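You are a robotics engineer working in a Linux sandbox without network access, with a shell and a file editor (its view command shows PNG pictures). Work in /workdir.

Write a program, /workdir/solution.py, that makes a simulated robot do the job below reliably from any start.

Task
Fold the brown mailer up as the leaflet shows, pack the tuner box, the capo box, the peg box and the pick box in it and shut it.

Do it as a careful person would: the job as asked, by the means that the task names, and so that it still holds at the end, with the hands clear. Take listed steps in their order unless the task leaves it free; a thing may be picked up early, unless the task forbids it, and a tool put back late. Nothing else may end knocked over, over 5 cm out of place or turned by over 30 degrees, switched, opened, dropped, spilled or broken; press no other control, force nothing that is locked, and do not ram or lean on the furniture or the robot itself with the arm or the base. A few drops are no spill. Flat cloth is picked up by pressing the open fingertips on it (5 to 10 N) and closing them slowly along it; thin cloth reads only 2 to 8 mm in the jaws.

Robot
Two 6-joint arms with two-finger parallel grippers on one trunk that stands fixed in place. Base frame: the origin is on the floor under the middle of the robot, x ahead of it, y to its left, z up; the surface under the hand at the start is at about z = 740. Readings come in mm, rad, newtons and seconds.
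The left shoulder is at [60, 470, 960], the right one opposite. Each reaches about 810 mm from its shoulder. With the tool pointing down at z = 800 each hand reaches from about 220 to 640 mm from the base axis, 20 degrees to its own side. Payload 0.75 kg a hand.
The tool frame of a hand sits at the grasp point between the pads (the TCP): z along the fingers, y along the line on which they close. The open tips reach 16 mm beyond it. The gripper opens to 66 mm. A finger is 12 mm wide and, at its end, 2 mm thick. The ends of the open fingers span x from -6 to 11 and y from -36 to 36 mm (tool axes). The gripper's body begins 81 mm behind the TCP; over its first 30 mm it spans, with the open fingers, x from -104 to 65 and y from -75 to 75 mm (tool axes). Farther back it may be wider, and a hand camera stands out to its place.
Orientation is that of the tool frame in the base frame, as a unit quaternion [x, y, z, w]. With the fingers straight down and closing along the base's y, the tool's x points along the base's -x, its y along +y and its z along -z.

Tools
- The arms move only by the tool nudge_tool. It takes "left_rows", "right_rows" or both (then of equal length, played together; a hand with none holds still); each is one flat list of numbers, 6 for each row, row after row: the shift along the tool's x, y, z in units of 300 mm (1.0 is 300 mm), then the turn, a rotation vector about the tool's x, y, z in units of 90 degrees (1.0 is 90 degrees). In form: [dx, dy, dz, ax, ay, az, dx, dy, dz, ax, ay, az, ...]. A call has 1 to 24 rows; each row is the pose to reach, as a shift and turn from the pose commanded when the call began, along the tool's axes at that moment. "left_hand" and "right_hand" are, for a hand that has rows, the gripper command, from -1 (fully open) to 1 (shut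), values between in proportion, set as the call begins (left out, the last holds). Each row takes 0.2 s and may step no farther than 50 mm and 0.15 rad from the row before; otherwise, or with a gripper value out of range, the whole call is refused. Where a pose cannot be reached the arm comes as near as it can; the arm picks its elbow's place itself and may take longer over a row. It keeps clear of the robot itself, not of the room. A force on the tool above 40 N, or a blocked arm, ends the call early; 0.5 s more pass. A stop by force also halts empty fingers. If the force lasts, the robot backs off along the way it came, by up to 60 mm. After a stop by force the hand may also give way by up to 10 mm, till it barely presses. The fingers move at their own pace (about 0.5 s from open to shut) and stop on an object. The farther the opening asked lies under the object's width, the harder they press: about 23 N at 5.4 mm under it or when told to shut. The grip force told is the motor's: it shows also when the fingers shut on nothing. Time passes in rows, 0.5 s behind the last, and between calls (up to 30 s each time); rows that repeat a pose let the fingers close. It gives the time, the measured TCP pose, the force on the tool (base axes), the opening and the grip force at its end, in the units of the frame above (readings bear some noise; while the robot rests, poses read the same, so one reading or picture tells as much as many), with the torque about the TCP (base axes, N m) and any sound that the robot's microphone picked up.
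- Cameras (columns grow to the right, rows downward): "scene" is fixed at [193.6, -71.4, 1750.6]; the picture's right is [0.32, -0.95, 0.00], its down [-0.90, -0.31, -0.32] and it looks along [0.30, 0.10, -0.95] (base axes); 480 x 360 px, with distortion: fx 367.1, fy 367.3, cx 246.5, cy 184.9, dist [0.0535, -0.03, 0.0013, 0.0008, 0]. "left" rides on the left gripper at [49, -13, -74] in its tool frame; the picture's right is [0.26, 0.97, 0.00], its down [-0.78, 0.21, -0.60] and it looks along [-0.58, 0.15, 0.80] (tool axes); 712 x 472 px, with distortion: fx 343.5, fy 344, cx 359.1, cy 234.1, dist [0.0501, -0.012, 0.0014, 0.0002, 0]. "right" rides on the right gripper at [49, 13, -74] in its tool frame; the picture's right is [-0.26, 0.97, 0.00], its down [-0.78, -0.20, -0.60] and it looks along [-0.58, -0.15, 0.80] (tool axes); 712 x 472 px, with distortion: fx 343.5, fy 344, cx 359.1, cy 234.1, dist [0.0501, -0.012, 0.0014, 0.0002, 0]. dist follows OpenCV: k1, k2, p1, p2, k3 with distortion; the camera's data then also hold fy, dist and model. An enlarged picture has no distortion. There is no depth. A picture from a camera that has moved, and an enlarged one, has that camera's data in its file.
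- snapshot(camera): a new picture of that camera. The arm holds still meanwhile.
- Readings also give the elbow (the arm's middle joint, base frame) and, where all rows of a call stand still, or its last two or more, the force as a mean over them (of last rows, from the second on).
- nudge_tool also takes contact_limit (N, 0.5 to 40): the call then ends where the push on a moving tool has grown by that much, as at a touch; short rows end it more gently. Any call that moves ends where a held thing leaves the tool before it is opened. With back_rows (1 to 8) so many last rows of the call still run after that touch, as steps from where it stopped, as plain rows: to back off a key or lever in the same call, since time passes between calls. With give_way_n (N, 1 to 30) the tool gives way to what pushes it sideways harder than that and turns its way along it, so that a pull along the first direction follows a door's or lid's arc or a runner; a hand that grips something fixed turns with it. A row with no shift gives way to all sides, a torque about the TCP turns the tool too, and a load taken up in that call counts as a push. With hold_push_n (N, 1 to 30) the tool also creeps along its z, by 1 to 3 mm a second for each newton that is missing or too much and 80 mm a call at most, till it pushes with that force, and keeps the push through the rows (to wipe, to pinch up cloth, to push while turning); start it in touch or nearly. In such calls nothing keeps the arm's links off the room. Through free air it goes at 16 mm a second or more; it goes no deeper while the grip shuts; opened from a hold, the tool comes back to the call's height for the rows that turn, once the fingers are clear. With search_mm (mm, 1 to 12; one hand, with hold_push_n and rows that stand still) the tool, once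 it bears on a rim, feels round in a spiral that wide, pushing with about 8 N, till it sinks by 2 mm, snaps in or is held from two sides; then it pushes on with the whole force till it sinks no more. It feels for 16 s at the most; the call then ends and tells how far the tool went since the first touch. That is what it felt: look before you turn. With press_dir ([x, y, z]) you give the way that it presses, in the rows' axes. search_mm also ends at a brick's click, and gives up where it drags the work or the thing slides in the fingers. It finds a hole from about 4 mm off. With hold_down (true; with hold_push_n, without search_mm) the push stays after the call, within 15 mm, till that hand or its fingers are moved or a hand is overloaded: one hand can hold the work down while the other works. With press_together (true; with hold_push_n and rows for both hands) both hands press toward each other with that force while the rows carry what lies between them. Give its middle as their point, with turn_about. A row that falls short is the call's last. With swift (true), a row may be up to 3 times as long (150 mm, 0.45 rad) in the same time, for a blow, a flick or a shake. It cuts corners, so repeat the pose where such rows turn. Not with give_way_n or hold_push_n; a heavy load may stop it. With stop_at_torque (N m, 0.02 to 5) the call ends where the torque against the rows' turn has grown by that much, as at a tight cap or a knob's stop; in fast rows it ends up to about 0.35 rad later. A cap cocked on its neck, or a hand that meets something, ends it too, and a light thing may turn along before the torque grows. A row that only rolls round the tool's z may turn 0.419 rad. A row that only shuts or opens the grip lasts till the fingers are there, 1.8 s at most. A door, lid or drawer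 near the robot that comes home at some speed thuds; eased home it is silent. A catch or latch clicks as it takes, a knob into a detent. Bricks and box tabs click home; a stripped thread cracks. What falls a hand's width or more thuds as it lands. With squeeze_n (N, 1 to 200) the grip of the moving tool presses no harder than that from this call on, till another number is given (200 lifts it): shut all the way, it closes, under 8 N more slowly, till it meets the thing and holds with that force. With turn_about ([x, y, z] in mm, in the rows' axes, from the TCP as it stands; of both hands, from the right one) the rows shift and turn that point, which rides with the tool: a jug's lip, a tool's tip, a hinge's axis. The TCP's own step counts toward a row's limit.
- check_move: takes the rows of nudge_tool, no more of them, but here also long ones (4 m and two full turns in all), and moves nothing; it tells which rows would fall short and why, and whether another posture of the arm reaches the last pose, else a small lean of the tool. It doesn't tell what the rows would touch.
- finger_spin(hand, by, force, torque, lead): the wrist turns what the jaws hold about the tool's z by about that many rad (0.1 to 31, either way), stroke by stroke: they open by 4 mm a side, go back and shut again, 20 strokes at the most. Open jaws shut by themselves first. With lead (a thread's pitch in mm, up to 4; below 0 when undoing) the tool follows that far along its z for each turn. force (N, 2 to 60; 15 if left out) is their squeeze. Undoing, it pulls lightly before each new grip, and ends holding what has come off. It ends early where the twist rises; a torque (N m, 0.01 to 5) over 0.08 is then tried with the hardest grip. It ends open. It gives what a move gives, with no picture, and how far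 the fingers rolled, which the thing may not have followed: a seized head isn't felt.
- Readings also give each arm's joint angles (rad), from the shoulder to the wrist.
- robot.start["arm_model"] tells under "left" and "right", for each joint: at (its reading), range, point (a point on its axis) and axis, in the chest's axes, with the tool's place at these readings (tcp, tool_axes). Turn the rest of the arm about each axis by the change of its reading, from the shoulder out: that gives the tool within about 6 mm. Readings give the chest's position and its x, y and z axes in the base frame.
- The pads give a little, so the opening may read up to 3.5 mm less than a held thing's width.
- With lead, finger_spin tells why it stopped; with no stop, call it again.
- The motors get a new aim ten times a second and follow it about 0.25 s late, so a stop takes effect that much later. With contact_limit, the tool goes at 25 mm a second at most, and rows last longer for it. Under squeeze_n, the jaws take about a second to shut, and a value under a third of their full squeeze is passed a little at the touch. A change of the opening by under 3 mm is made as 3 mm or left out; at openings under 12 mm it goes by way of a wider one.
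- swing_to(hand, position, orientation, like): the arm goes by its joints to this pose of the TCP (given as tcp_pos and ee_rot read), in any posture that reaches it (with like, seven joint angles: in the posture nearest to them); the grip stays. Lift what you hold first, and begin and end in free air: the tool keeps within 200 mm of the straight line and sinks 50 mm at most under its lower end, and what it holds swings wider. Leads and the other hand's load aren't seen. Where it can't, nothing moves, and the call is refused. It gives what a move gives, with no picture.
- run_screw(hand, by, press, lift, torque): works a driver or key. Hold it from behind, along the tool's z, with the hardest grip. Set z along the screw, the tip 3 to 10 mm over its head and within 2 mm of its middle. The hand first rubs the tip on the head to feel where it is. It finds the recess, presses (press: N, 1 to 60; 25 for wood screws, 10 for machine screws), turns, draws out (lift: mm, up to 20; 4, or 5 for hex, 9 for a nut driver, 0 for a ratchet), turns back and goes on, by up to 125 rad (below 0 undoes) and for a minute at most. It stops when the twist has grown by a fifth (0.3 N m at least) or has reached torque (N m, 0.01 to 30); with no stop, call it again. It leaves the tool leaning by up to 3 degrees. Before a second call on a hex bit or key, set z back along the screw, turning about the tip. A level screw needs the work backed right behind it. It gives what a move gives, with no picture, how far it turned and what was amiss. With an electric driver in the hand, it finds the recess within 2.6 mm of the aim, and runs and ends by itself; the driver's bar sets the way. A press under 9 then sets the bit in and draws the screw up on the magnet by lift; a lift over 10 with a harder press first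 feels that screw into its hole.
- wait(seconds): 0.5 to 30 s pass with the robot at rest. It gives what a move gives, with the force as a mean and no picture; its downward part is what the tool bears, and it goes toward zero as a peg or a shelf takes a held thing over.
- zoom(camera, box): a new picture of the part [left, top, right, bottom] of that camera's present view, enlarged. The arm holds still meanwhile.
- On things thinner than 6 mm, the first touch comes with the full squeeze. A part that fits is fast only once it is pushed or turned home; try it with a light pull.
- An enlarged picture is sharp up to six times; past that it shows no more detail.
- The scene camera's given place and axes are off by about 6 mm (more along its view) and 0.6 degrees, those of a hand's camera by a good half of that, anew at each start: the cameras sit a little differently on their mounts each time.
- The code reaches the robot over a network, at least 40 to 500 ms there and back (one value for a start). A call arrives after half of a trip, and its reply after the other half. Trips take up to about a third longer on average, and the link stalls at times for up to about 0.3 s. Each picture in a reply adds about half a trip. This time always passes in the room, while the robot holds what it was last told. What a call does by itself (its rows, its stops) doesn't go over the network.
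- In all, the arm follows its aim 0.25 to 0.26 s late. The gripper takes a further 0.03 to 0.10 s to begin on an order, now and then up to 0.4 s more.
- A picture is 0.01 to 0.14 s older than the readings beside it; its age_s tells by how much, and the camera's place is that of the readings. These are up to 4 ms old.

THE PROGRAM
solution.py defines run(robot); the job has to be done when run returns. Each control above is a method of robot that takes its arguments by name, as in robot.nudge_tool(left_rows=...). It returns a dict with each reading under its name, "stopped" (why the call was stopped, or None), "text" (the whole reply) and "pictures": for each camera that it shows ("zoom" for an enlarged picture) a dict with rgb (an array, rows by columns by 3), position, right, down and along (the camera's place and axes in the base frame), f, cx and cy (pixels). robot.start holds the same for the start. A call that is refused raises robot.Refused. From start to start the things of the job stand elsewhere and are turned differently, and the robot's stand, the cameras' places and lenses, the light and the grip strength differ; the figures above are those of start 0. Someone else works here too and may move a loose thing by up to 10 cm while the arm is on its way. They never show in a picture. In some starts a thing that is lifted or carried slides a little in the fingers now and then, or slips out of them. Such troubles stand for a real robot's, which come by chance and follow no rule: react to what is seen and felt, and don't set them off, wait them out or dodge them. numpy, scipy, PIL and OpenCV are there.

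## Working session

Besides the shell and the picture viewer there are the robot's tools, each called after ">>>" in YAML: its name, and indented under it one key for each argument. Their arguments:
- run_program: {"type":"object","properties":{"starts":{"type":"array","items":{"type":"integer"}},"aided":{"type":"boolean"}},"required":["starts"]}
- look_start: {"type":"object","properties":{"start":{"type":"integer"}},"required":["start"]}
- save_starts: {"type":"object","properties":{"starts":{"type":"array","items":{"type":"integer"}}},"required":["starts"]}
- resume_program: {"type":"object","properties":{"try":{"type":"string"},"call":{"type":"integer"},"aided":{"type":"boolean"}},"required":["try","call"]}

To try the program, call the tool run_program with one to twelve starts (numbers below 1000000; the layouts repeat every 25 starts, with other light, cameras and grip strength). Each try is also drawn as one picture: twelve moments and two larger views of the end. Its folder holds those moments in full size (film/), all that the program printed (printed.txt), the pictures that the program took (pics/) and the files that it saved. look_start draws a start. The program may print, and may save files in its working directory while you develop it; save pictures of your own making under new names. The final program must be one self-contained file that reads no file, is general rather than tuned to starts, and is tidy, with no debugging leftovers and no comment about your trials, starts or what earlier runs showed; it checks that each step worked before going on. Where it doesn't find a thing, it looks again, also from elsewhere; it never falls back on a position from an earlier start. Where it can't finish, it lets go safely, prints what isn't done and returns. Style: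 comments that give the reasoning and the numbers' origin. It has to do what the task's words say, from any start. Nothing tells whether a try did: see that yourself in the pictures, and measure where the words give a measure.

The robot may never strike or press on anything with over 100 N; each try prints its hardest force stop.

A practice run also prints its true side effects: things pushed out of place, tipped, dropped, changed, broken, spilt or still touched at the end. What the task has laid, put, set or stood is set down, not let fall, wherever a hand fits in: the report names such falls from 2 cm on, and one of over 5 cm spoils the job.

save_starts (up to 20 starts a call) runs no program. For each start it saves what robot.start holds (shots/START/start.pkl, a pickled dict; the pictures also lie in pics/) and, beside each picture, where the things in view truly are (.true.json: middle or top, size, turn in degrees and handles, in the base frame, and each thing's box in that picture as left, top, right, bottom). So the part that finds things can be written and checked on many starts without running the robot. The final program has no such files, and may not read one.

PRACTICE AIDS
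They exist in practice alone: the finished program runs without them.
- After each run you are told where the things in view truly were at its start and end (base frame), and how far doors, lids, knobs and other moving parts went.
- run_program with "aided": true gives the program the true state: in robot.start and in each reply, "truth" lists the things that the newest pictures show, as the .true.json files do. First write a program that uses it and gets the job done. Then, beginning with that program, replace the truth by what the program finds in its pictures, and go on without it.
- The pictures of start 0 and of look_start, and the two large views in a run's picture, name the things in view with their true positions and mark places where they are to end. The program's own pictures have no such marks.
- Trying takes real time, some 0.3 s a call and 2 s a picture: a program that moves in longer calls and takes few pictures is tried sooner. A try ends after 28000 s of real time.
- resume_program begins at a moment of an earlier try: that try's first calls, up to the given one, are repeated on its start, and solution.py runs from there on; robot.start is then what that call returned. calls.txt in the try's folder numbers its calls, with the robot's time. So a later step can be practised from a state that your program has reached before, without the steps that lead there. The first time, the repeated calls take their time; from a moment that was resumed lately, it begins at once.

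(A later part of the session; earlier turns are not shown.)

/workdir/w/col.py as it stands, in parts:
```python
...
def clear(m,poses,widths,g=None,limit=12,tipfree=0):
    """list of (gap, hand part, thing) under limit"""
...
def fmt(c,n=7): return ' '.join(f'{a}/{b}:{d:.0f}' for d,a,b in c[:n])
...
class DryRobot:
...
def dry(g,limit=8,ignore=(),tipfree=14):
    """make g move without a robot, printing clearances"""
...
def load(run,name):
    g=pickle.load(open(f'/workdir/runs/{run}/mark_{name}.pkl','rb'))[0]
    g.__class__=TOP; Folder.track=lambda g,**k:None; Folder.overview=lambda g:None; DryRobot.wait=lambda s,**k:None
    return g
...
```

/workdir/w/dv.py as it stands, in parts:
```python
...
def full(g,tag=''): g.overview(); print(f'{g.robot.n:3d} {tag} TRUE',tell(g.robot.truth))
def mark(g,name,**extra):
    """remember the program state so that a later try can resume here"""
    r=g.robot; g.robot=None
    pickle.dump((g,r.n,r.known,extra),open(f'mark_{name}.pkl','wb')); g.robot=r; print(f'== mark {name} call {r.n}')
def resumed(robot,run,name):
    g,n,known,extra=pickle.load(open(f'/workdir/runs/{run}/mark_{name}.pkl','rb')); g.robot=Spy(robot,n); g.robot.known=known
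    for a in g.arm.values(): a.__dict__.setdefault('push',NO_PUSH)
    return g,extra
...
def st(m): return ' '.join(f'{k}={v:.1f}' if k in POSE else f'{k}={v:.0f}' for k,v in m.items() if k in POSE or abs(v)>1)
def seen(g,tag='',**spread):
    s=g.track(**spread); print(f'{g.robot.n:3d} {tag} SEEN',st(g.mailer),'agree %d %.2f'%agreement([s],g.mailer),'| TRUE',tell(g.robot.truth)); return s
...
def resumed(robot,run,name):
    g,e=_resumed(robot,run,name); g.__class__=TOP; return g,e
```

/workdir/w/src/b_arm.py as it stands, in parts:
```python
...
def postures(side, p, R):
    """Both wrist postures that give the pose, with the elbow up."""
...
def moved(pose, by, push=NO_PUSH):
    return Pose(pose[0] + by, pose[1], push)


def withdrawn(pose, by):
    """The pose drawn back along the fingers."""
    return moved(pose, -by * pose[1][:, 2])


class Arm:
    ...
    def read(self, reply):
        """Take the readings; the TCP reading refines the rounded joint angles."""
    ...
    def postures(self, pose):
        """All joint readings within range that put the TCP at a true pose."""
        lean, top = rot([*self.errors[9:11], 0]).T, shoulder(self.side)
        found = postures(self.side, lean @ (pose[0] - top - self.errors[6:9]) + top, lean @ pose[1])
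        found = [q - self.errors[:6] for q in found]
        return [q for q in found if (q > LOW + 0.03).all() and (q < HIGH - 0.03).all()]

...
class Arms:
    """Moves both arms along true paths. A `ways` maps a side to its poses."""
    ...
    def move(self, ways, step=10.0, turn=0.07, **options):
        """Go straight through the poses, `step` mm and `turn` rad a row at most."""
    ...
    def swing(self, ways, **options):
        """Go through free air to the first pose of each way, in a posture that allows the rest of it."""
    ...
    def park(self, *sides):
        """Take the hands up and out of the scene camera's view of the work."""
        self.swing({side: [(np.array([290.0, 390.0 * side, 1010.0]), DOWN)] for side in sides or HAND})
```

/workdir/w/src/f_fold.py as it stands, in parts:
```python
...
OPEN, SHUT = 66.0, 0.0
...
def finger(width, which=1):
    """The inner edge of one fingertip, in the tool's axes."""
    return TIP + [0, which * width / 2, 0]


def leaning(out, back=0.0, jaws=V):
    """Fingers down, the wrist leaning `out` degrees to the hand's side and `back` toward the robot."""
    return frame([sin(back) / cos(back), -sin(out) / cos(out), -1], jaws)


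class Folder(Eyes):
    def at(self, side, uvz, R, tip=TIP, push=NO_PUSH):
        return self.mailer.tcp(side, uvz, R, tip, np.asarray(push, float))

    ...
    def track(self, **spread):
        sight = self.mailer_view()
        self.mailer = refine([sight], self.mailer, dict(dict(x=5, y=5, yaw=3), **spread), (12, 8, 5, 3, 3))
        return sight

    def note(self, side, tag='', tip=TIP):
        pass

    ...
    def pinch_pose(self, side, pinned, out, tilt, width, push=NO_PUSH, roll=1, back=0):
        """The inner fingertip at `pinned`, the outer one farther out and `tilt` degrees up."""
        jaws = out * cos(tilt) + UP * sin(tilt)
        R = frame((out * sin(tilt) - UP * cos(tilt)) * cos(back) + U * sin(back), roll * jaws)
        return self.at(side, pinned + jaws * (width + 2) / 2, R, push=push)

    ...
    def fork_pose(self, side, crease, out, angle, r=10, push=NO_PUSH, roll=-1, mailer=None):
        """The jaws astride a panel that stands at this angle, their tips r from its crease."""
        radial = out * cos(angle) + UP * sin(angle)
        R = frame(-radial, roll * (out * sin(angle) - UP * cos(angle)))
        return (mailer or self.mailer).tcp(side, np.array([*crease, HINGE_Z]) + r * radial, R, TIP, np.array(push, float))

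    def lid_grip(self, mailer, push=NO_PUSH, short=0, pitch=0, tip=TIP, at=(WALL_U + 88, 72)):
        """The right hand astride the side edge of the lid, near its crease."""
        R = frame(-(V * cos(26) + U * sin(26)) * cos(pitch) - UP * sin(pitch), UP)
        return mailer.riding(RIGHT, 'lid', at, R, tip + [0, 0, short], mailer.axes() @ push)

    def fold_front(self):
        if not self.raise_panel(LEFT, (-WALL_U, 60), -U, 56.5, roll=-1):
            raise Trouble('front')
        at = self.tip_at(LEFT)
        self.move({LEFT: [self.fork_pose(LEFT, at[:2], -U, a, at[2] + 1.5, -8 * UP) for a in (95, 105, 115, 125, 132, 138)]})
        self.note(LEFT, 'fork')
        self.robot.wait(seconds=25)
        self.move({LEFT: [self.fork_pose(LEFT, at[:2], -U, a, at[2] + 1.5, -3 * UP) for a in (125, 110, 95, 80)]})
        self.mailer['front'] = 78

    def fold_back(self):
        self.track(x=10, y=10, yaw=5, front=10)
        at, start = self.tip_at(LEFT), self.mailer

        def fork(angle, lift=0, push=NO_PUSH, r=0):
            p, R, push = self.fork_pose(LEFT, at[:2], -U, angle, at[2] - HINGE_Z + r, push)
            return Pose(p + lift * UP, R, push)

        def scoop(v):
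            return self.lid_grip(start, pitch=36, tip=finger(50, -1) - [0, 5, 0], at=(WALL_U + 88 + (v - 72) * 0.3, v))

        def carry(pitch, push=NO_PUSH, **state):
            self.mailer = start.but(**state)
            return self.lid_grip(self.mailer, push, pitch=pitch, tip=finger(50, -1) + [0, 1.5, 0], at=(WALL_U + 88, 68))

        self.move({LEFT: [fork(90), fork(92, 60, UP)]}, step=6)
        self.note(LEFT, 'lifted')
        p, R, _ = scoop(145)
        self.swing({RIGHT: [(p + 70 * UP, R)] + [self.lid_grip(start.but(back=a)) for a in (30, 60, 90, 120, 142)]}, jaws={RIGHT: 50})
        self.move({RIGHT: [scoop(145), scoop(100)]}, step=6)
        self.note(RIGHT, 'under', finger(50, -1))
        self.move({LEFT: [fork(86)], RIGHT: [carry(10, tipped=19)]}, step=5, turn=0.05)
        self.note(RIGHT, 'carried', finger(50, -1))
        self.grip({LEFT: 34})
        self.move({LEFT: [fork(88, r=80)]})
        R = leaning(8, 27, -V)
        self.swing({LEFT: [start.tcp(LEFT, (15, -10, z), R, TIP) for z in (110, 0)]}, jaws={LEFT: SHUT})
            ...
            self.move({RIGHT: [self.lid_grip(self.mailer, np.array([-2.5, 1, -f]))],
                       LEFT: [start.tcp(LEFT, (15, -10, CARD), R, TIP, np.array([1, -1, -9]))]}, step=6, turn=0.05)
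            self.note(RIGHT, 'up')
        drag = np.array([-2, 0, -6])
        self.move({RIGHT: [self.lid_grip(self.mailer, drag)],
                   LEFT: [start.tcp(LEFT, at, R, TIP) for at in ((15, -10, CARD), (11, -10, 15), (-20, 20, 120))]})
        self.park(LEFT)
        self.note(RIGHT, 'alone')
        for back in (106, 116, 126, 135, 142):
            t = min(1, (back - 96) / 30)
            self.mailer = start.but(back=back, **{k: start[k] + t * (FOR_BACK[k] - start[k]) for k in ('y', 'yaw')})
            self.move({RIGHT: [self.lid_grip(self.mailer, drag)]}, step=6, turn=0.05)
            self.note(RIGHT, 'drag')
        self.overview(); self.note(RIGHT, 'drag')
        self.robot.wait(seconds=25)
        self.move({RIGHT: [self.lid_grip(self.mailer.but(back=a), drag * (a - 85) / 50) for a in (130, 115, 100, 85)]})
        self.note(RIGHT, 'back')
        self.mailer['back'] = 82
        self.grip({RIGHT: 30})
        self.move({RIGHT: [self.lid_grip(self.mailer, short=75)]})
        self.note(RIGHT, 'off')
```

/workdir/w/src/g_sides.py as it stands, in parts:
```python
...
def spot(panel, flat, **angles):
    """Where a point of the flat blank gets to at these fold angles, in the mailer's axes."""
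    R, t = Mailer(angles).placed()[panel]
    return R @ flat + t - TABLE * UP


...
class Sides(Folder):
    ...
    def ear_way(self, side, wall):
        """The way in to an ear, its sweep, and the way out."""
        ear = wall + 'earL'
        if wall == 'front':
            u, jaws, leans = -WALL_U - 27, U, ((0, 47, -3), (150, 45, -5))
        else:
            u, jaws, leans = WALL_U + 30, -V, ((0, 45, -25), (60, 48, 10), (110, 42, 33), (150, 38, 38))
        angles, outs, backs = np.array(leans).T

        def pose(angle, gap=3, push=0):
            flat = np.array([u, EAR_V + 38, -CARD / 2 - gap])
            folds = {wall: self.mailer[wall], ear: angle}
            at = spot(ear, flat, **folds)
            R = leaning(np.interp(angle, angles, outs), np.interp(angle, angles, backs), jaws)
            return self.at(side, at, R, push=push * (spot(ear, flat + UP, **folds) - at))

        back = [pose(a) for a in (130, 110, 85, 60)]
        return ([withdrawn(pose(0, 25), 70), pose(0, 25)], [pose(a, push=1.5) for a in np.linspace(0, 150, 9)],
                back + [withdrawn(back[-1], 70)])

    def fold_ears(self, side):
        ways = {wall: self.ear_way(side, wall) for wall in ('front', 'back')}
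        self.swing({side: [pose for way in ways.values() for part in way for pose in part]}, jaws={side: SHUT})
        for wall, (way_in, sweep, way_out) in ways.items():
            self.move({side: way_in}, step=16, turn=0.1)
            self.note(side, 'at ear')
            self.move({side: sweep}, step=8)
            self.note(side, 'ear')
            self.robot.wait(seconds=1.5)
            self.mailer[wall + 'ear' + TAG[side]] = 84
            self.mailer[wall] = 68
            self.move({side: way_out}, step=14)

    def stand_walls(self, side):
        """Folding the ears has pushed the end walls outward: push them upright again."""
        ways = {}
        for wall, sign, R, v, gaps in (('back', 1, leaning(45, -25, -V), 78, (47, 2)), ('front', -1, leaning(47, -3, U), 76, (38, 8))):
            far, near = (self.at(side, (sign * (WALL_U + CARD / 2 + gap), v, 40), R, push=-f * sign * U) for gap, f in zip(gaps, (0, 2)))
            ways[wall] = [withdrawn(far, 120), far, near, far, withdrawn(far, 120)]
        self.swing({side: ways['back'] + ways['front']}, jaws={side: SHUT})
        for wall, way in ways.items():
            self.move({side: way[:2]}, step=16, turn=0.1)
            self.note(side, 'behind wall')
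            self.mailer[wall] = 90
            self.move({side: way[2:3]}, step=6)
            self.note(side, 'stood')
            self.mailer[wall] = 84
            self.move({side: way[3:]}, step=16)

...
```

```bash
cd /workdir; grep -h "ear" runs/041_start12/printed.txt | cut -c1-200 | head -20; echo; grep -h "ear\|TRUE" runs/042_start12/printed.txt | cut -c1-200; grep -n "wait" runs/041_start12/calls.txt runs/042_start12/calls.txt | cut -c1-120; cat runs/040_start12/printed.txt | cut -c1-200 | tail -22
```

```text
122 at ear l tip [-80.2 129.6  23.6] lag [ 1.6 -1.6  0.3] F [-3.  2. -0.] w 0.0 sq 16.7 back=85 backearR=-8 front=76 frontearL=2 @347,18,1
123 ear l tip [-40.1 121.1  32.5] lag [-1.   0.9  0. ] F [-3.  2. -2.] w 0.0 sq 16.4 back=85 backearL=-8 backearR=-8 front=85 frontearL=41 @347,18,1
124 ear l tip [-26.1  87.   36.5] lag [ 1.7  0.8 -0.1] F [ 1.  1. -2.] w 0.0 sq 16.1 back=85 backearL=-8 front=79 frontearL=97 @347,18,1
125 ear l tip [-47.9  54.5  30. ] lag [3.1 1.3 1.7] F [ 2. -1. -1.] w 0.0 sq 16.7 back=85 backearL=-8 backearR=-8 front=67 frontearL=160 @347,18,1
126 held l tip [-47.9  54.5  30. ] lag [3.1 1.3 1.7] F [ 2. -1. -1.] w 0.0 sq 16.7 back=85 backearL=-8 backearR=-8 front=67 frontearL=160 @347,18,1
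127 off l tip [-21.  159.   85.1] lag [-1.1  0.3  1.1] F [ 5. -2. -2.] w 0.0 sq 16.4 back=85 backearR=-8 front=67 frontearL=94 @347,18,1
128 at ear l tip [ 76.2 126.7  29.8] lag [-0.6  1.3  0. ] F [ 7. -2. -2.] w 0.0 sq 16.4 back=85 backearL=-8 backearR=-8 front=67 @347,18,1
129 ear l tip [ 36.  120.1  32.2] lag [1.2 1.9 1. ] F [ 4. -1. -2.] w 0.0 sq 16.4 back=92 backearL=39 front=67 frontearL=94 @347,18,1
130 ear l tip [19.9 86.7 33.2] lag [0.2 1.2 1.5] F [ 1.  1. -3.] w 0.0 sq 16.6 back=89 backearL=97 front=67 frontearL=94 @347,18,1
131 ear l tip [43.  56.9 32.4] lag [-2.  -1.   0.5] F [-2.  3.  0.] w 0.0 sq 15.6 back=69 backearL=151 front=67 frontearL=94 @347,18,1
132 held l tip [43.  56.9 32.4] lag [-2.  -1.   0.5] F [-2.  3.  0.] w 0.0 sq 15.6 back=69 backearL=152 front=67 frontearL=94 @347,18,1
133 off l tip [ 20.1 163.1  79.5] lag [-0.7  1.4  1.1] F [ 3. -0. -4.] w 0.0 sq 16.1 back=69 backearL=89 backearR=-8 front=67 @347,18,1
139  SEEN x=343.9 y=23.7 yaw=1.7 front=83 back=89 frontearL=80 backearL=80 agree 386 0.50 | TRUE backearL=89 frontearL=94 @347,19,1
140  TRUE backearL=89 frontearL=94 @347,19,1
146 at ear r tip [ -75.2 -140.5   18.9] lag [-3.4 12.5  5. ] F [ -4. -11.   1.] w 0.0 sq 15.9 back=70 backearL=89 front=66 frontearL=94 frontearR=-4 @348,20,1
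147 ear r tip [ -37.1 -122.9   32.7] lag [-4.1  0.9 -0.1] F [-1. -2. -1.] w 0.0 sq 16.8 back=70 backearL=89 backearR=-8 front=68 frontearL=94 frontearR=48 @348,20,0
148 ear r tip [-27.  -86.2  35.9] lag [ 2.6 -1.6  0.5] F [-2. -2. -1.] w 0.0 sq 16.6 back=70 backearL=89 backearR=-8 front=69 frontearL=94 frontearR=98 @348,20,1
149 ear r tip [-47.6 -54.7  30.8] lag [ 2.8 -1.1  0.9] F [ 4.  3. -0.] w 0.0 sq 16.9 back=70 backearL=89 backearR=-8 front=66 frontearL=94 frontearR=159 @348,20,0
150 held r tip [-47.6 -54.7  30.8] lag [ 2.8 -1.1  0.9] F [ 4.  3. -0.] w 0.0 sq 16.9 back=70 backearL=89 backearR=-8 front=66 frontearL=94 frontearR=160 @348,20,0
151 off r tip [ -21.5 -159.1   85.2] lag [-0.6 -0.2  1. ] F [ 2.  2. -1.] w 0.0 sq 16.5 back=70 backearL=89 front=66 frontearL=94 frontearR=94 @349,20,0

122  SEEN x=361.6 y=2.8 yaw=0.0 front=75 back=83 agree 389 0.75 | TRUE  @365,-2,-1
127 at ear l tip [-90.6 128.7  18.1] lag [ 1.9 -0.7  1.4] F [-1.  3. -0.] w 0.0 sq 16.2 back=83 backearR=-8 front=76 @365,-2,-1
128 ear l tip [-43.8 123.4  32.4] lag [-1.2 -0.4  0.6] F [-1.  3. -2.] w 0.0 sq 16.8 back=83 backearL=-8 backearR=-8 front=84 frontearL=33 @365,-2,-1
129 ear l tip [-30.2  92.4  38.4] lag [3.3 0.5 0.1] F [-1.  2. -2.] w 0.0 sq 15.9 back=83 backearL=-8 backearR=-8 front=77 frontearL=92 @365,-2,-1
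130 ear l tip [-45.8  60.3  32.7] lag [ 5.3 -0.1  1.6] F [ 0.  2. -1.] w 0.0 sq 16.6 back=83 backearL=-8 backearR=-8 front=68 frontearL=148 @365,-2,-1
131 off l tip [-29.9 163.5  84.1] lag [-1.  -0.1  0.5] F [ 5. -2. -1.] w 0.0 sq 15.9 back=83 backearR=-8 front=68 frontearL=78 @365,-2,-1
132 at ear l tip [ 85.2 128.3  26.9] lag [ 1.6 -0.3 -0.4] F [-5.  2.  2.] w 0.0 sq 15.9 back=83 backearL=-8 backearR=-8 front=68 @365,-2,-1
133 ear l tip [ 39.  121.8  33.3] lag [2.7 1.2 1.1] F [ 5. -1. -3.] w 0.0 sq 16.2 back=94 backearL=32 front=68 frontearL=78 @365,-2,-1
134 ear l tip [22.7 90.7 37.5] lag [0.5 2.1 0.2] F [ 2. -2. -1.] w 0.0 sq 16.2 back=90 backearL=89 front=68 frontearL=78 @365,-2,-1
135 ear l tip [38.1 59.4 36.1] lag [-1.   0.7 -0.9] F [-3.  0.  1.] w 0.0 sq 16.3 back=70 backearL=142 front=68 frontearL=78 @365,-2,-1
136 off l tip [ 22.  164.5  80.4] lag [0.4 0.  2.4] F [ 4. -1. -6.] w 0.0 sq 16.0 back=70 backearL=74 front=68 frontearL=78 @365,-2,-1
147 at ear r tip [ -91.1 -127.6   16.9] lag [ 1.1 -0.4  0.4] F [-2. -1. -0.] w 0.0 sq 16.6 back=70 backearL=74 front=68 frontearL=78 @365,-2,-1
148 ear r tip [ -46.3 -123.5   31.5] lag [-0.9  0.5  2.1] F [-1. -1. -4.] w 0.0 sq 16.5 back=70 backearL=74 backearR=-8 front=83 frontearL=78 frontearR=32 @365,-2,-1
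149 ear r tip [-31.5 -91.9  40.3] lag [ 2.  -0.9  0.1] F [ 1. -1. -1.] w 0.0 sq 16.7 back=70 backearL=74 backearR=-8 front=76 frontearL=78 frontearR=94 @365,-2,-1
150 ear r tip [-48.  -60.   34.1] lag [ 5.2 -0.2  1.1] F [-1. -1. -1.] w 0.0 sq 16.4 back=70 backearL=74 backearR=-8 front=66 frontearL=78 frontearR=151 @365,-2,-1
151 off r tip [ -33.  -164.3   85.9] lag [-0.4  0.9  0.2] F [ 2. -0. -2.] w 0.0 sq 16.4 back=70 backearL=74 front=66 frontearL=78 frontearR=79 @365,-2,-1
152 at ear r tip [  88.7 -128.7   22.4] lag [0.9 0.7 0. ] F [ 0. -0.  1.] w 0.0 sq 16.6 back=70 backearL=74 backearR=-8 front=66 frontearL=78 @365,-2,-1
153 ear r tip [  44.3 -122.5   34.6] lag [ 1.5 -0.6  1.2] F [ 1. -2. -0.] w 0.0 sq 16.5 back=92 backearL=74 backearR=27 front=66 frontearL=78 @365,-2,-1
154 ear r tip [ 26.  -91.6  40.2] lag [ 1.8 -1.3  1.1] F [-1. -3. -1.] w 0.0 sq 16.3 back=92 backearL=74 backearR=91 front=66 frontearL=78 frontearR=79 @365,-2,-1
155 ear r tip [ 44.2 -61.4  37.3] lag [-2.8  1.2 -0.1] F [ 0. -0. -1.] w 0.0 sq 16.5 back=68 backearL=74 backearR=146 front=66 frontearL=78 frontearR=79 @365,-2,-1
156 off r tip [  27.8 -165.3   84.7] lag [-1.   0.7  1. ] F [ 3.  1. -2.] w 0.0 sq 16.4 back=68 backearL=74 backearR=76 front=66 frontearL=78 @365,-2,-1
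162  SEEN x=361.6 y=2.5 yaw=0.0 front=65 back=67 frontearL=81 backearL=72 frontearR=97 backearR=94 agree 361 0.88 | TRUE frontearL=78 frontearR=79 @365,-2,-1
163  TRUE frontearL=78 frontearR=79 @365,-2,-1
== mark ears call 163
166 down l tip [ -9.9 183.7   2.5] lag [ 0.9  0.9 -0.9] F [ 2. -3. 21.] w 63.6 sq 0.1 back=68 backearL=74 front=66 frontearL=78 frontearR=79 @365,-2,-1
168 pinched l tip [ -9.7 186.    2.6] lag [ 0.7 -1.4 -1. ] F [-1.  2. 20.] w 57.7 sq 7.7 back=68 backearL=74 front=66 frontearL=78 frontearR=79 @366,2,0
169 up l tip [ -9.2 179.2  14.9] lag [0.2 0.  0.2] F [-2. 11. 24.] w 56.8 sq 7.7 back=68 backearL=74 front=66 frontearL=78 innerL=19 topL=7 @370,-1,1
170 level l tip [-12.1 182.1   2.6] lag [ 3.1  2.5 -1. ] F [ 1. -4. 16.] w 62.6 sq 0.0 back=68 backearL=74 front=66 frontearL=78 frontearR=79 innerL=3 @370,-2,1
172 pinched l tip [-12.1 183.4   2.6] lag [ 3.1  1.2 -1. ] F [-1. -1. 19.] w 59.2 sq 7.6 back=68 backearL=74 front=66 frontearL=78 frontearR=79 innerL=3 @371,1,1
173 up l tip [-11.6 178.4  15.3] lag [2.6 1.5 0.2] F [-1.  7. 22.] w 57.8 sq 8.2 back=68 backearL=74 front=66 frontearL=78 frontearR=79 innerL=23 topL=7 @372,0,1
174 level l tip [-11.6 181.6   2.7] lag [ 2.6  3.  -1.1] F [ 4. -6. 17.] w 62.4 sq 0.0 back=68 backearL=74 front=66 frontearL=78 frontearR=79 innerL=5 @373,-3,2
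176  TRUE back=68 backearL=74 front=66 frontearL=78 innerL=5 @373,-4,2
181 beside l tip [-12.1 225.4   1.9] lag [ 3.1 -2.4 -0.4] F [-5.  7. 13.] w 64.7 sq 0.0 back=68 backearR=76 front=66 frontearL=78 frontearR=79 innerL=5 @373,-4,2
182 under l tip [ -9.8 223.8   2.2] lag [ 0.  0. -0.] F [-0.  1.  2.] w 65.7 sq 0.1 back=68 backearR=76 front=66 frontearL=78 frontearR=79 innerL=5 @373,-4,2
183 lift l tip [ -9.3 193.7  24.5] lag [ 0.3  4.1 -2.7] F [-1.  0. -1.] w 65.9 sq 0.1 back=68 backearL=74 backearR=76 front=66 frontearL=78 frontearR=79 innerL=5 @373,-4,2
184 lift l tip [-12.  182.6  46.1] lag [ 3.   4.4 -1. ] F [-3.  1. -2.] w 65.9 sq 0.2 back=68 backearL=74 backearR=76 front=66 frontearL=78 frontearR=79 innerL=5 @373,-4,2
185 lift l tip [-12.  158.4  73.6] lag [ 3.   5.3 -1.3] F [ 0. -0. -1.] w 65.9 sq 0.1 back=68 backearL=74 backearR=76 front=66 frontearL=78 frontearR=79 innerL=5 @373,-4,2
186 lift l tip [-14.8 132.2  87.8] lag [5.8 4.4 2.1] F [-0. -0. -3.] w 65.9 sq 0.0 back=68 backearL=74 backearR=76 front=66 frontearL=78 frontearR=79 @373,-4,2
187 lift l tip [-15.2 105.8  94.5] lag [6.2 2.5 3.1] F [-2.  1. -1.] w 65.9 sq 0.0 back=68 backearL=74 backearR=76 front=66 frontearL=78 frontearR=79 @373,-4,2
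188 let go l tip [-10.2 250.6  97.7] lag [ 1.2 -0.6  2.3] F [ 1. -1. -4.] w 65.9 sq 0.0 back=68 backearL=74 backearR=76 front=66 frontearL=78 frontearR=79 innerL=5 @373,-4,2
191 behind l tip [ -9.7 215.4  41.5] lag [ 0.7 -0.4  0.5] F [ 1. -1. -1.] w 55.0 sq 0.1 back=68 backearR=76 front=66 frontearL=78 frontearR=79 innerL=5 @373,-4,2
192 roll l tip [-10.2 158.   74. ] lag [ 1.2  6.8 -2.8] F [ 0. -1. -2.] w 55.0 sq 0.1 back=68 backearL=74 backearR=76 front=66 frontearL=78 frontearR=79 innerL=5 @373,-4,2
193 roll l tip [-13.3 120.4  94.6] lag [ 4.3  7.  -2. ] F [ 2. -2. -1.] w 55.0 sq 0.0 back=68 backearL=74 backearR=76 front=66 frontearL=78 frontearR=79 innerL=5 @373,-4,2
194 roll l tip [-12.9  84.   96.5] lag [3.9 4.9 0.1] F [-0.  0. -1.] w 55.0 sq 0.1 back=68 backearL=74 backearR=76 front=66 frontearL=78 frontearR=79 innerL=5 @373,-4,2
195 roll l tip [-14.9  57.9  85.3] lag [5.9 2.5 2.7] F [-1.  2.  1.] w 55.0 sq 0.1 back=68 backearL=74 backearR=76 front=66 frontearL=78 frontearR=79 @373,-4,2
196 roll l tip [-12.3  54.6  74. ] lag [ 3.3 -0.3  4.4] F [-0.  1. -1.] w 55.0 sq 0.1 back=68 backearL=74 backearR=76 front=66 frontearL=78 frontearR=79 @373,-4,2
197 roll l tip [-12.3  53.4  63.7] lag [ 3.3 -2.2  5.2] F [-2.  4. -0.] w 55.0 sq 0.1 back=68 backearL=74 backearR=76 front=66 frontearL=78 frontearR=79 innerL=5 @373,-4,2
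202 pinch l tip [-10.2  54.7  50.5] lag [ 1.2 -5.   5.6] F [-1.  0.  0.] w 55.0 sq 0.1 back=68 backearL=74 front=66 frontearL=78 frontearR=79 innerL=5 @374,-4,2
203 pinch l tip [-8.5 56.4 41.1] lag [-0.5 -6.5  5.1] F [ 1. -3.  0.] w 48.0 sq 0.0 back=68 backearL=74 front=66 frontearL=78 frontearR=79 innerL=5 @374,-4,2
204 pinch l tip [-7.5 63.  30.6] lag [-1.5 -9.6  4.3] F [-4.  7.  0.] w 41.0 sq 0.0 back=68 backearL=74 front=66 frontearL=78 frontearR=79 innerL=5 @374,-4,2
205 pinch l tip [-6.1 70.3 22. ] lag [-2.9 -9.8  3.4] F [-1.  3. -0.] w 34.0 sq 0.0 back=68 backearL=74 front=66 frontearL=78 frontearR=79 innerL=5 @374,-4,2
206 pinch l tip [-5.5 80.4 14.9] lag [ -3.5 -10.4   3.1] F [-1.  2. -0.] w 25.1 sq 0.0 back=68 backearL=74 front=66 frontearL=78 frontearR=79 innerL=5 @374,-4,2
208 shut l tip [-6.7 90.3 14.3] lag [-2.3 -0.3 -2.3] F [ 0. -1.  2.] w 2.0 sq 20.5 back=69 backearL=74 front=69 frontearL=90 frontearR=79 innerL=5 @369,0,1
209 opened l tip [-7.9 89.4 14.5] lag [-1.1  0.6 -2.5] F [ 0.  0. -1.] w 23.9 sq 0.0 back=69 backearL=74 front=69 frontearL=79 frontearR=79 innerL=5 @369,0,1
210 off l tip [-20.3  89.7  97. ] lag [0.3 0.3 3. ] F [ 3. -5. -2.] w 23.9 sq 0.0 back=69 backearL=74 front=69 frontearL=78 innerL=5 @369,0,1
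213  SEEN x=364.3 y=5.0 yaw=1.8 front=65 back=67 frontearL=81 backearL=72 frontearR=97 backearR=94 outerL=90 topL=90 innerL=90 agree 314 0.80 | TRUE backearL=74 frontearL=78 frontearR=79 innerL=5 @369
214  TRUE backearL=74 frontearL=78 frontearR=79 innerL=5 @369,0,1
runs/041_start12/calls.txt:81:81 238.9 s wait
runs/041_start12/calls.txt:110:110 343.8 s wait
runs/041_start12/calls.txt:126:126 392.5 s wait
runs/041_start12/calls.txt:132:132 415.0 s wait
runs/041_start12/calls.txt:150:150 469.9 s wait
runs/041_start12/calls.txt:156:156 492.3 s wait
runs/042_start12/calls.txt:81:81 238.9 s wait
runs/042_start12/calls.txt:110:110 343.8 s wait
 93 break r tip [138.8 -67.8  20.8] lag [ 2.2 -0.4  2. ] F [-4. -3. -3.] w 50.8 sq 0.8 back=13 front=77 lid=3 outerL=2 wingR=1 @355,40,-9 z754 tilt13
 94 break l tip [14.5 -8.8  2.3] lag [ 1.2 -1.2  0.8] F [0. 0. 9.] w 0.0 sq 16.8 back=33 front=77 lid=4 outerL=1 wingR=1 @356,40,-9 z745 tilt4
 94 break r tip [131.3 -69.2  38.6] lag [1.2 1.1 5.6] F [-2. -0. -5.] w 50.8 sq 1.4 back=33 front=77 lid=4 outerL=1 wingR=1 @356,40,-9 z745 tilt4
 95 break l tip [13.1 -8.4  5.4] lag [ 1.9 -1.6 -2.4] F [-7.  8. 19.] w 0.0 sq 16.2 back=47 front=77 lid=5 wingR=1 @355,41,-9
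 95 break r tip [119.3 -69.5  65. ] lag [-3.8  1.3  0.9] F [ 6.  4. -6.] w 50.8 sq 1.5 back=47 front=77 lid=5 wingR=1 @355,41,-9
 96 gripped r tip [109.1 -71.6  77. ] lag [-4.4 -0.4 -2.6] F [-1. -0. -0.] w 2.1 sq 20.9 back=55 front=77 lid=2 wingR=1 @354,40,-10
 97 up r tip [ 95.7 -73.4  84.2] lag [-4.4  1.4 -2.3] F [7. 1. 2.] w 2.2 sq 21.0 back=64 front=77 lid=4 wingR=1 @354,39,-11
 98 up r tip [ 79.3 -72.9  89.5] lag [-2.5  0.9 -2.6] F [7. 3. 4.] w 2.5 sq 21.1 back=74 front=77 lid=4 wingR=1 @354,39,-11
 99 up r tip [ 59.2 -71.7  92.4] lag [ 2.4 -0.3 -3.2] F [ 4. -0.  8.] w 2.7 sq 21.0 back=88 front=77 lid=2 wingR=1 @354,39,-11
100 up r tip [ 39.9 -70.7  90.4] lag [ 6.4 -1.3 -1.4] F [ 1. -2.  9.] w 2.8 sq 21.0 back=101 front=77 @354,39,-11
103 alone r tip [ 40.8 -70.6  90.5] lag [ 5.5 -1.4 -1.5] F [-1. -3. 13.] w 2.7 sq 20.8 back=101 front=77 @354,39,-11
104 drag r tip [ 18.9 -66.5  86.3] lag [12.4 -5.5 -0.2] F [-3. -1. 11.] w 2.4 sq 21.2 back=111 front=77 lid=-2 @344,35,-5
105 drag r tip [ -3.7 -61.9  76.4] lag [ 20.6 -10.1   4.2] F [-2.  2.  9.] w 2.7 sq 21.0 back=126 front=77 lid=-6 @339,32,-1
106 drag r tip [-14.4 -63.5  66. ] lag [18.1 -8.5  6.7] F [2. 4. 4.] w 2.7 sq 21.2 back=136 backearR=-2 front=77 lid=-6 @338,23,4
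107 drag r tip [-20.6 -64.9  59.6] lag [13.9 -7.1  4.2] F [3. 5. 5.] w 2.7 sq 20.7 back=140 backearR=-7 front=77 @337,22,4
108 drag r tip [-25.  -65.9  54. ] lag [11.2 -6.1  1.6] F [3. 5. 7.] w 2.7 sq 20.3 back=143 backearR=-14 front=77 lid=4 @336,21,5
109 drag r tip [-25.  -65.9  54. ] lag [11.2 -6.1  1.6] F [3. 5. 7.] w 2.7 sq 20.3 back=143 backearR=-14 front=77 lid=4 @336,21,5
111 back r tip [ 62.3 -69.6  91.8] lag [ 0.9 -2.4 -2.6] F [-1.  0.  2.] w 2.0 sq 21.1 back=85 backearR=-8 front=76 outerR=1 @347,18,1 z743 tilt1
113 off r tip [  71.7 -139.5  120. ] lag [0.6 0.1 1.2] F [ 1.  1. -2.] w 30.0 sq 0.2 back=85 backearR=-8 front=76 @347,18,1
115  SEEN x=343.8 y=23.0 yaw=1.7 front=83 back=84 lid=1 agree 388 0.74 | TRUE backearL=-8 @347,18,1
116  TRUE backearL=-8 @347,18,1
== mark walls call 116
```

```bash
cd /workdir/w; python - <<'E'
s=open('src/f_fold.py').read()
i=s.index("        self.robot.wait(seconds=25)\n        self.move({LEFT: [self.fork_pose(LEFT, at[:2], -U, a, at[2] + 1.5, -3")
j=s.index("    def fold_back")
s=s[:i]+'''        self.move({LEFT: [self.fork_pose(LEFT, at[:2], -U, a, at[2] + 1.5, -3 * UP) for a in (125, 110, 95, 82)]}, turn=0.1)
        self.mailer['front'] = 70
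        self.note(LEFT, 'forked')
        self.track(x=10, y=10, yaw=5, front=10)
        self.overfold_front()

    def overfold_front(self):
        """One fingertip pins the floor while the other presses the wall down toward it."""
        def pose(tilt, width, press, z=0):
            return self.pinch_pose(LEFT, np.array([-5, 60, CARD + z]), -U, tilt, width, -press * UP, -1)

        self.move({LEFT: [moved(self.arm[LEFT].aim(), 8 * UP)]}, jaws={LEFT: OPEN})
        self.move({LEFT: [pose(0, OPEN, 0, 7), pose(0, OPEN, 0), pose(0, OPEN, 12), pose(18, OPEN, 12), pose(36, OPEN, 12)]}, step=8)
        self.note(LEFT, 'tilted', finger(68, 1))
        for width in (52, 39, 27):
            self.move({LEFT: [pose(36, width, 14)]}, step=3, jaws={LEFT: width}, squeeze_n=200)
            self.note(LEFT, 'closed', finger(width + 2, 1))
        self.robot.wait(seconds=8)
        self.note(LEFT, 'held', finger(29, 1))
        self.move({LEFT: [pose(36, 46, 12)]}, step=4, jaws={LEFT: 46})
        self.move({LEFT: [pose(30, OPEN, 12), pose(15, OPEN, 12), pose(0, OPEN, 8), pose(0, OPEN, 0), pose(0, OPEN, 0, 6)]}, jaws={LEFT: OPEN})
        self.mailer['front'] = 87
        self.note(LEFT, 'released', finger(68, 1))
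        self.track(x=10, y=10, yaw=5, front=6)
        self.move({LEFT: [self.fork_pose(LEFT, (-WALL_U, 60), -U, 88, 5)]})
        self.grip({LEFT: SHUT})
        self.note(LEFT, 'gripped')

'''+s[j:]
s=s.replace("        self.track(x=10, y=10, yaw=5, front=10)\n        at, start","        at, start")
s=s.replace("for back in (106, 116, 126, 135, 142):","for back in (106, 116, 126, 136, 146):").replace("(30, 60, 90, 120, 142)","(30, 60, 90, 120, 146)").replace("self.robot.wait(seconds=25)","self.robot.wait(seconds=8)")
s=s.replace("for a in (130, 115, 100, 85)]})","for a in (130, 115, 100, 87)]})").replace("self.mailer['back'] = 82","self.mailer['back'] = 86")
open('src/f_fold.py','w').write(s)
s=open('src/g_sides.py').read()
s=s.replace("np.linspace(0, 150, 9)","np.linspace(0, 156, 9)").replace("seconds=1.5","seconds=6").replace("TAG[side]] = 84\n            self.mailer[wall] = 68","TAG[side]] = 89\n            self.mailer[wall] = 70")
s=s.replace("back = [pose(a) for a in (130, 110, 85, 60)]","back = [pose(a) for a in (130, 110, 90, 72)]")
i=s.index("        ways = {}\n        for wall, sign, R"); j=s.index("        self.swing({side: ways['back']")
s=s[:i]+'''        ways = {}
        for wall, sign, R, v, r in (('back', 1, leaning(45, -25, -V), 108, 108), ('front', -1, leaning(47, -3, U), 76, 40)):
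            flat = np.array([sign * (WALL_U + r), v, 0])
            far, near = (self.at(side, spot(wall, flat - gap * UP, **{wall: angle}), R, push=-f * sign * U)
                         for angle, gap, f in ((66, 24, 0), (93, 4 - sign + 3 * (sign < 0), 2)))
            ways[wall] = [withdrawn(far, 80), far, near, far, withdrawn(far, 80)]
'''+s[j:]
s=s.replace("self.mailer[wall] = 84","self.mailer[wall] = 86")
open('src/g_sides.py','w').write(s)
E
cat > t1.py <<'E'
from col import *
g=dry(load('044_start12','stood'),ignore=('floor','table'),tipfree=12,limit=9); g.mailer.update(front=68,back=68,lid=0,frontearL=89,frontearR=89,backearL=89,backearR=89)
g.stand_walls(LEFT)
print('--')
g=load('039_start12','front'); g.robot=DryRobot(); g.mailer['front']=70; print(st(g.mailer)); g.overfold_front(); 
grip=Arms.grip
def gr(self,jaws,**k):
    grip(self,jaws,**k)
    for s in jaws: self.arm[s].width=max(self.arm[s].width,2.2)
Arms.grip=gr; mv=Arms.move
def m2(self,w,**k):
    mv(self,w,**k)
    for s in k.get('jaws',{}): self.arm[s].width=max(self.arm[s].width,2.2)
Arms.move=m2
g.ignore={'floor'}; g.frames=[]
g.fold_back()
E
sed -i 's/^g=load(.039_start12.,.front.); g.robot=DryRobot();/g=dry(load("039_start12","front"),ignore=("floor",),tipfree=12,limit=9);/' t1.py; python t1.py
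```

```text
stand_walls:82 n=12 Rf+/frontearR:8@0   
stand_walls:84 n=7 Rf+/frontearR:8@0 Lf+/wingL:8@6 Lf-/wingL:8@6   
stand_walls:87 n=12 Lf+/wingL:-7@11 Lf-/wingL:-6@10 Rf+/frontearR:8@0   
stand_walls:90 n=11 Lf-/wingL:-7@0 Lf+/wingL:-4@0 Rf+/frontearR:8@0   
stand_walls:84 n=22 Lf+/front:-1@21 Lf+/frontearL:-0@21 Rf+/frontearR:8@0   
stand_walls:87 n=6 Lf+/frontearL:-6@5 Lf+/front:-5@5 Rf+/front:3@0 Lf-/front:5@5 Lf-/frontearL:5@5 Rf-/front:5@0   
stand_walls:90 n=9 Lf+/front:-3@0 Lf+/frontearL:-3@0 Rf+/front:6@0 Rf+/frontearR:9@0 Rf-/front:9@0   
--
x=354.7 y=42.3 yaw=-7.3 front=70
overfold_front:142 n=1    
overfold_front:143 n=18 Lf-/front:-9@10 Lf-/frontearL:5@4   
overfold_front:146 n=3    
overfold_front:146 n=3    
overfold_front:146 n=2    
overfold_front:150 n=3 Lf+/table:6@0   
overfold_front:151 n=13 Lf-/front:-9@6 Lf-/frontearL:5@10 Lf+/table:7@0   
overfold_front:155 n=2    
overfold_front:156 n=3 Lf-/front:-1@0 Lf+/front:0@0 Lf+/frontearL:5@0 Lf-/frontearL:5@0   
m2:12 n=11 Lf-/front:-3@6 Lf+/front:1@0 Lf-/frontearL:5@0 Lf+/frontearL:6@0   Traceback (most recent call last):
  File "/workdir/w/t1.py", line 16, in <module>
    g.fold_back()
    ~~~~~~~~~~~^^
  File "/workdir/w/src/f_fold.py", line 176, in fold_back
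    self.swing({RIGHT: [(p + 70 * UP, R)] + [self.lid_grip(start.but(back=a)) for a in (30, 60, 90, 120, 146)]}, jaws={RIGHT: 50})
    ~~~~~~~~~~^^^^^^^^^^^^^^^^^^^^^^^^^^^^^^^^^^^^^^^^^^^^^^^^^^^^^^^^^^^^^^^^^^^^^^^^^^^^^^^^^^^^^^^^^^^^^^^^^^^^^^^^^^^^^^^^^^^^
  File "/workdir/w/src/b_arm.py", line 242, in swing
    goals = {side: self.arm[side].posture_for(way) for side, way in ways.items()}
                   ~~~~~~~~~~~~~~~~~~~~~~~~~~^^^^^
  File "/workdir/w/src/b_arm.py", line 174, in posture_for
    raise Trouble('the %s hand cannot work at %s' % (self.name, np.round(way[0][0])))
a_geom.Trouble: the right hand cannot work at [ 496. -119.  845.]
```

```bash
cd /workdir/w; cat > t2.py <<'E'
from col import *
np.set_printoptions(precision=2)
g=load('039_start12','front'); start=g.mailer.but(front=87); a=g.arm[RIGHT]
def pr(tag,p,m=None): 
    print(tag,[q for q in postures(RIGHT,p.p,p.R)][0], fmt(clear(m,{RIGHT:p},{RIGHT:2},None,25,14),4) if m else '')
pr('scoop',g.lid_grip(start, pitch=36, tip=finger(50, -1) - [0, 5, 0], at=(WALL_U + 88 + 73 * 0.3, 145)))
for b in (0,30,60,90,120,135,142,146,150):
    t=min(1,max(0,(b-96)/30)); m=start.but(back=b,**{k: start[k] + t * (FOR_BACK[k] - start[k]) for k in ('y', 'yaw')})
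    pr(b,g.lid_grip(start.but(back=b))); pr('  ',g.lid_grip(m),m)
E
python t2.py
```

```text
scoop [0.38 1.   1.2  1.07 1.17 2.63] 
0 [0.41 1.48 0.75 1.63 1.5  2.47] 
   [0.41 1.48 0.75 1.63 1.5  2.47] Rbar/table:-76 Rmotor/table:-36 Rf+/table:-34 Rcam/table:-28
30 [0.44 1.13 1.17 1.51 1.3  1.95] 
   [0.44 1.13 1.17 1.51 1.3  1.95] Rbar/table:-13 Rf+/lid:1 Rf-/lid:1 Rf+/wingR:1
60 [0.51 0.83 1.57 1.58 1.02 1.39] 
   [0.51 0.83 1.57 1.58 1.02 1.39] Rf-/lid:1 Rf+/lid:1 Rf+/wingR:1 Rf-/wingR:1
90 [0.65 0.63 1.9  1.96 0.77 0.63] 
   [0.65 0.63 1.9  1.96 0.77 0.63] Rf-/lid:1 Rf+/lid:1 Rf-/wingR:1 Rf+/wingR:1
120 [ 0.84  0.6   2.13  2.67  0.81 -0.37] 
   [ 0.72  0.61  2.1   2.35  0.85 -0.25] Rf+/lid:1 Rf-/lid:1 Rf-/wingR:1 Rf+/wingR:1
135 [ 0.94  0.67  2.18  2.94  0.98 -0.78] 
   [ 0.76  0.68  2.18  2.56  1.01 -0.67] Rf+/lid:1 Rf-/lid:1 Rf-/wingR:1 Rf+/wingR:1
142 [ 0.98  0.72  2.19  3.03  1.07 -0.93] 
   [ 0.79  0.72  2.2   2.66  1.1  -0.85] Rf-/frontearR:-2 Rf-/lid:1 Rf+/lid:1 Rf-/wingR:1
146 [ 1.    0.76  2.19  3.08  1.13 -1.01] 
   [ 0.81  0.75  2.2   2.7   1.16 -0.95] Rf-/frontearR:-10 Rbar/table:-4 Rf+/lid:1 Rf-/lid:1
150 [ 1.02  0.79  2.18  3.12  1.18 -1.09] 
   [ 0.82  0.79  2.21  2.74  1.21 -1.03] Rf-/frontearR:-14 Rbar/table:-13 Rf-/lid:1 Rf+/lid:1
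```

```bash
cd /workdir/w; python - <<'E'
s=open('src/f_fold.py').read()
s=s.replace("(30, 60, 90, 120, 146)","(30, 60, 90, 120)")
s=s.replace("""            self.move({RIGHT: [self.lid_grip(self.mailer, drag)]}, step=6, turn=0.05)
            self.note(RIGHT, 'drag')""","""            self.move({RIGHT: [self.lid_grip(self.mailer, drag, pitch=(106 - back) / 5)]}, step=6, turn=0.05)
            self.note(RIGHT, 'drag')""")
open('src/f_fold.py','w').write(s)
s=open('src/g_sides.py').read()
s=s.replace("for angle, gap, f in ((66, 24, 0), (93, 4 - sign + 3 * (sign < 0), 2)))","for angle, gap, f in ((66, 24 - 4 * sign, 0), (92, 7 - sign, 2)))")
open('src/g_sides.py','w').write(s)
E
python t1.py | sed -n '1,7p;19,60p'; cat > ../solution.py <<'E'
import sys
sys.path.insert(0,'/workdir/w')
from col import *
def run(robot):
    g,_=resumed(robot,'039_start12','flat')
    for a in g.arm.values(): a.__dict__.setdefault('in_step',False)
    g.fold_front(); full(g); mark(g,'front')
    g.fold_back(); g.park(); seen(g,x=15,y=15,yaw=8,front=8,back=8); full(g); mark(g,'walls')
E
```

```text
stand_walls:82 n=12 Rf+/frontearR:8@0   
stand_walls:84 n=7 Lf+/wingL:4@6 Lf-/wingL:5@6 Rf+/frontearR:8@0   
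stand_walls:87 n=11 Lf-/wingL:-6@10 Lf+/wingL:-4@10 Rf+/frontearR:8@0   
stand_walls:90 n=10 Lf-/wingL:-1@0 Lf+/wingL:1@0 Rf+/frontearR:8@0   
stand_walls:84 n=22 Lf+/front:2@21 Lf+/frontearL:3@21 Rf+/frontearR:8@0   
stand_walls:87 n=7 Lf+/frontearL:-6@6 Lf+/front:-6@6 Rf+/front:3@0 Rf-/front:5@0 Lf-/front:6@6 Lf-/frontearL:6@6   
stand_walls:90 n=9 Lf+/front:-2@0 Lf+/frontearL:-2@0 Rf+/front:6@0 Rf+/frontearR:9@0 Rf-/front:9@0   
m2:12 n=11 Lf-/front:-3@6 Lf+/front:1@0 Lf-/frontearL:5@0 Lf+/frontearL:6@0   
fold_back:176 n=27    
m2:12 n=20 Rf+/wingR:4@19 Rf+/table:6@16   
m2:12 n=13 Lf-/front:-8@12 Rf-/wingR:-7@0 Rf-/lid:-7@0 Rf+/wingR:-7@12 Rf+/lid:-2@12 Rcam/wingR:4@2   
gr:8 n=3 Rf+/wingR:-7@0 Rf+/lid:-2@0 Lf-/front:2@0 Rcam/wingR:6@0 Lf-/frontearL:6@0   
m2:12 n=9 Rf+/wingR:-7@0 Rf+/lid:-2@0 Lf-/front:5@0 Rcam/wingR:6@0 Lf-/frontearL:9@0   
fold_back:184 n=15 Rf+/wingR:-7@0 Rf+/lid:-2@0 Rcam/wingR:6@0   
m2:12 n=9 Rf+/wingR:-7@0 Rf+/lid:-2@0 Rcam/wingR:6@0   
m2:12 n=4 Rf+/wingR:-4@0 Rf+/lid:-2@0 Rcam/wingR:3@3   
m2:12 n=3 Rf+/wingR:-1@2 Rf+/lid:-0@2 Rcam/wingR:3@2   
m2:12 n=4 Rf+/wingR:-1@3 Rf+/lid:-0@3 Rcam/wingR:3@3 Lf-/front:9@3 Lf+/front:9@3   
m2:12 n=2 Rf+/wingR:-6@0 Rf+/lid:-6@0 Rf-/wingR:-0@1 Rf-/lid:-0@1 Rcam/wingR:4@0 Lf-/front:9@0   
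m2:12 n=4 Rf-/wingR:-12@0 Rf-/lid:-4@2 Rf+/wingR:1@3 Rf+/lid:1@3 Rcam/wingR:6@2 Lf-/front:9@2   
m2:12 n=4 Rf-/wingR:-12@0 Rf-/lid:-4@2 Rf+/wingR:1@3 Rf+/lid:1@3 Rcam/wingR:6@2 Lf-/front:9@2   
m2:12 n=4 Rf-/wingR:-12@0 Rf-/lid:-4@2 Rf+/wingR:1@3 Rf+/lid:1@3 Rcam/wingR:6@2 Lf-/front:9@2   
m2:12 n=4 Rf-/wingR:-12@0 Rf-/lid:-4@2 Rf+/wingR:1@3 Rf+/lid:1@3 Lcam/lid:5@0 Rcam/wingR:6@2   
m2:12 n=16 Rf+/wingR:1@0 Rf-/wingR:1@2 Rf+/lid:1@0 Rf-/lid:1@2 Lcam/lid:5@0 Rcam/wingR:6@2   
fold_back:205 n=30 Rf+/wingR:1@0 Rf-/wingR:1@0 Rf+/lid:1@0 Rf-/lid:1@0 Rcam/wingR:6@0   
m2:12 n=4 Rf-/wingR:-8@0 Rf-/lid:-4@0 Rf+/wingR:1@3 Rf+/lid:1@3 Rcam/wingR:5@2   
m2:12 n=4 Rf-/wingR:-9@0 Rf-/lid:-4@0 Rf+/wingR:1@3 Rf+/lid:1@3 Rcam/wingR:5@2   
m2:12 n=4 Rf-/wingR:-11@0 Rf-/lid:-4@2 Rf+/wingR:1@3 Rf+/lid:1@3 Rcam/wingR:5@2   
m2:12 n=4 Rf-/wingR:-12@0 Rf-/lid:-5@2 Rf+/wingR:2@3 Rf+/lid:2@3 Rcam/wingR:6@3   
m2:12 n=4 Rf-/wingR:-10@0 Rf-/lid:-5@2 Rf-/frontearR:-1@3 Rf+/wingR:2@3 Rf+/lid:2@3 Rf-/front:6@3   
m2:12 n=16 Rf-/wingR:-11@0 Rf-/lid:-3@0 Rf-/frontearR:5@0 Rf+/wingR:8@0 Rf+/lid:8@0   
gr:8 n=3 Rcam/wingR:6@0   
m2:12 n=8    
```

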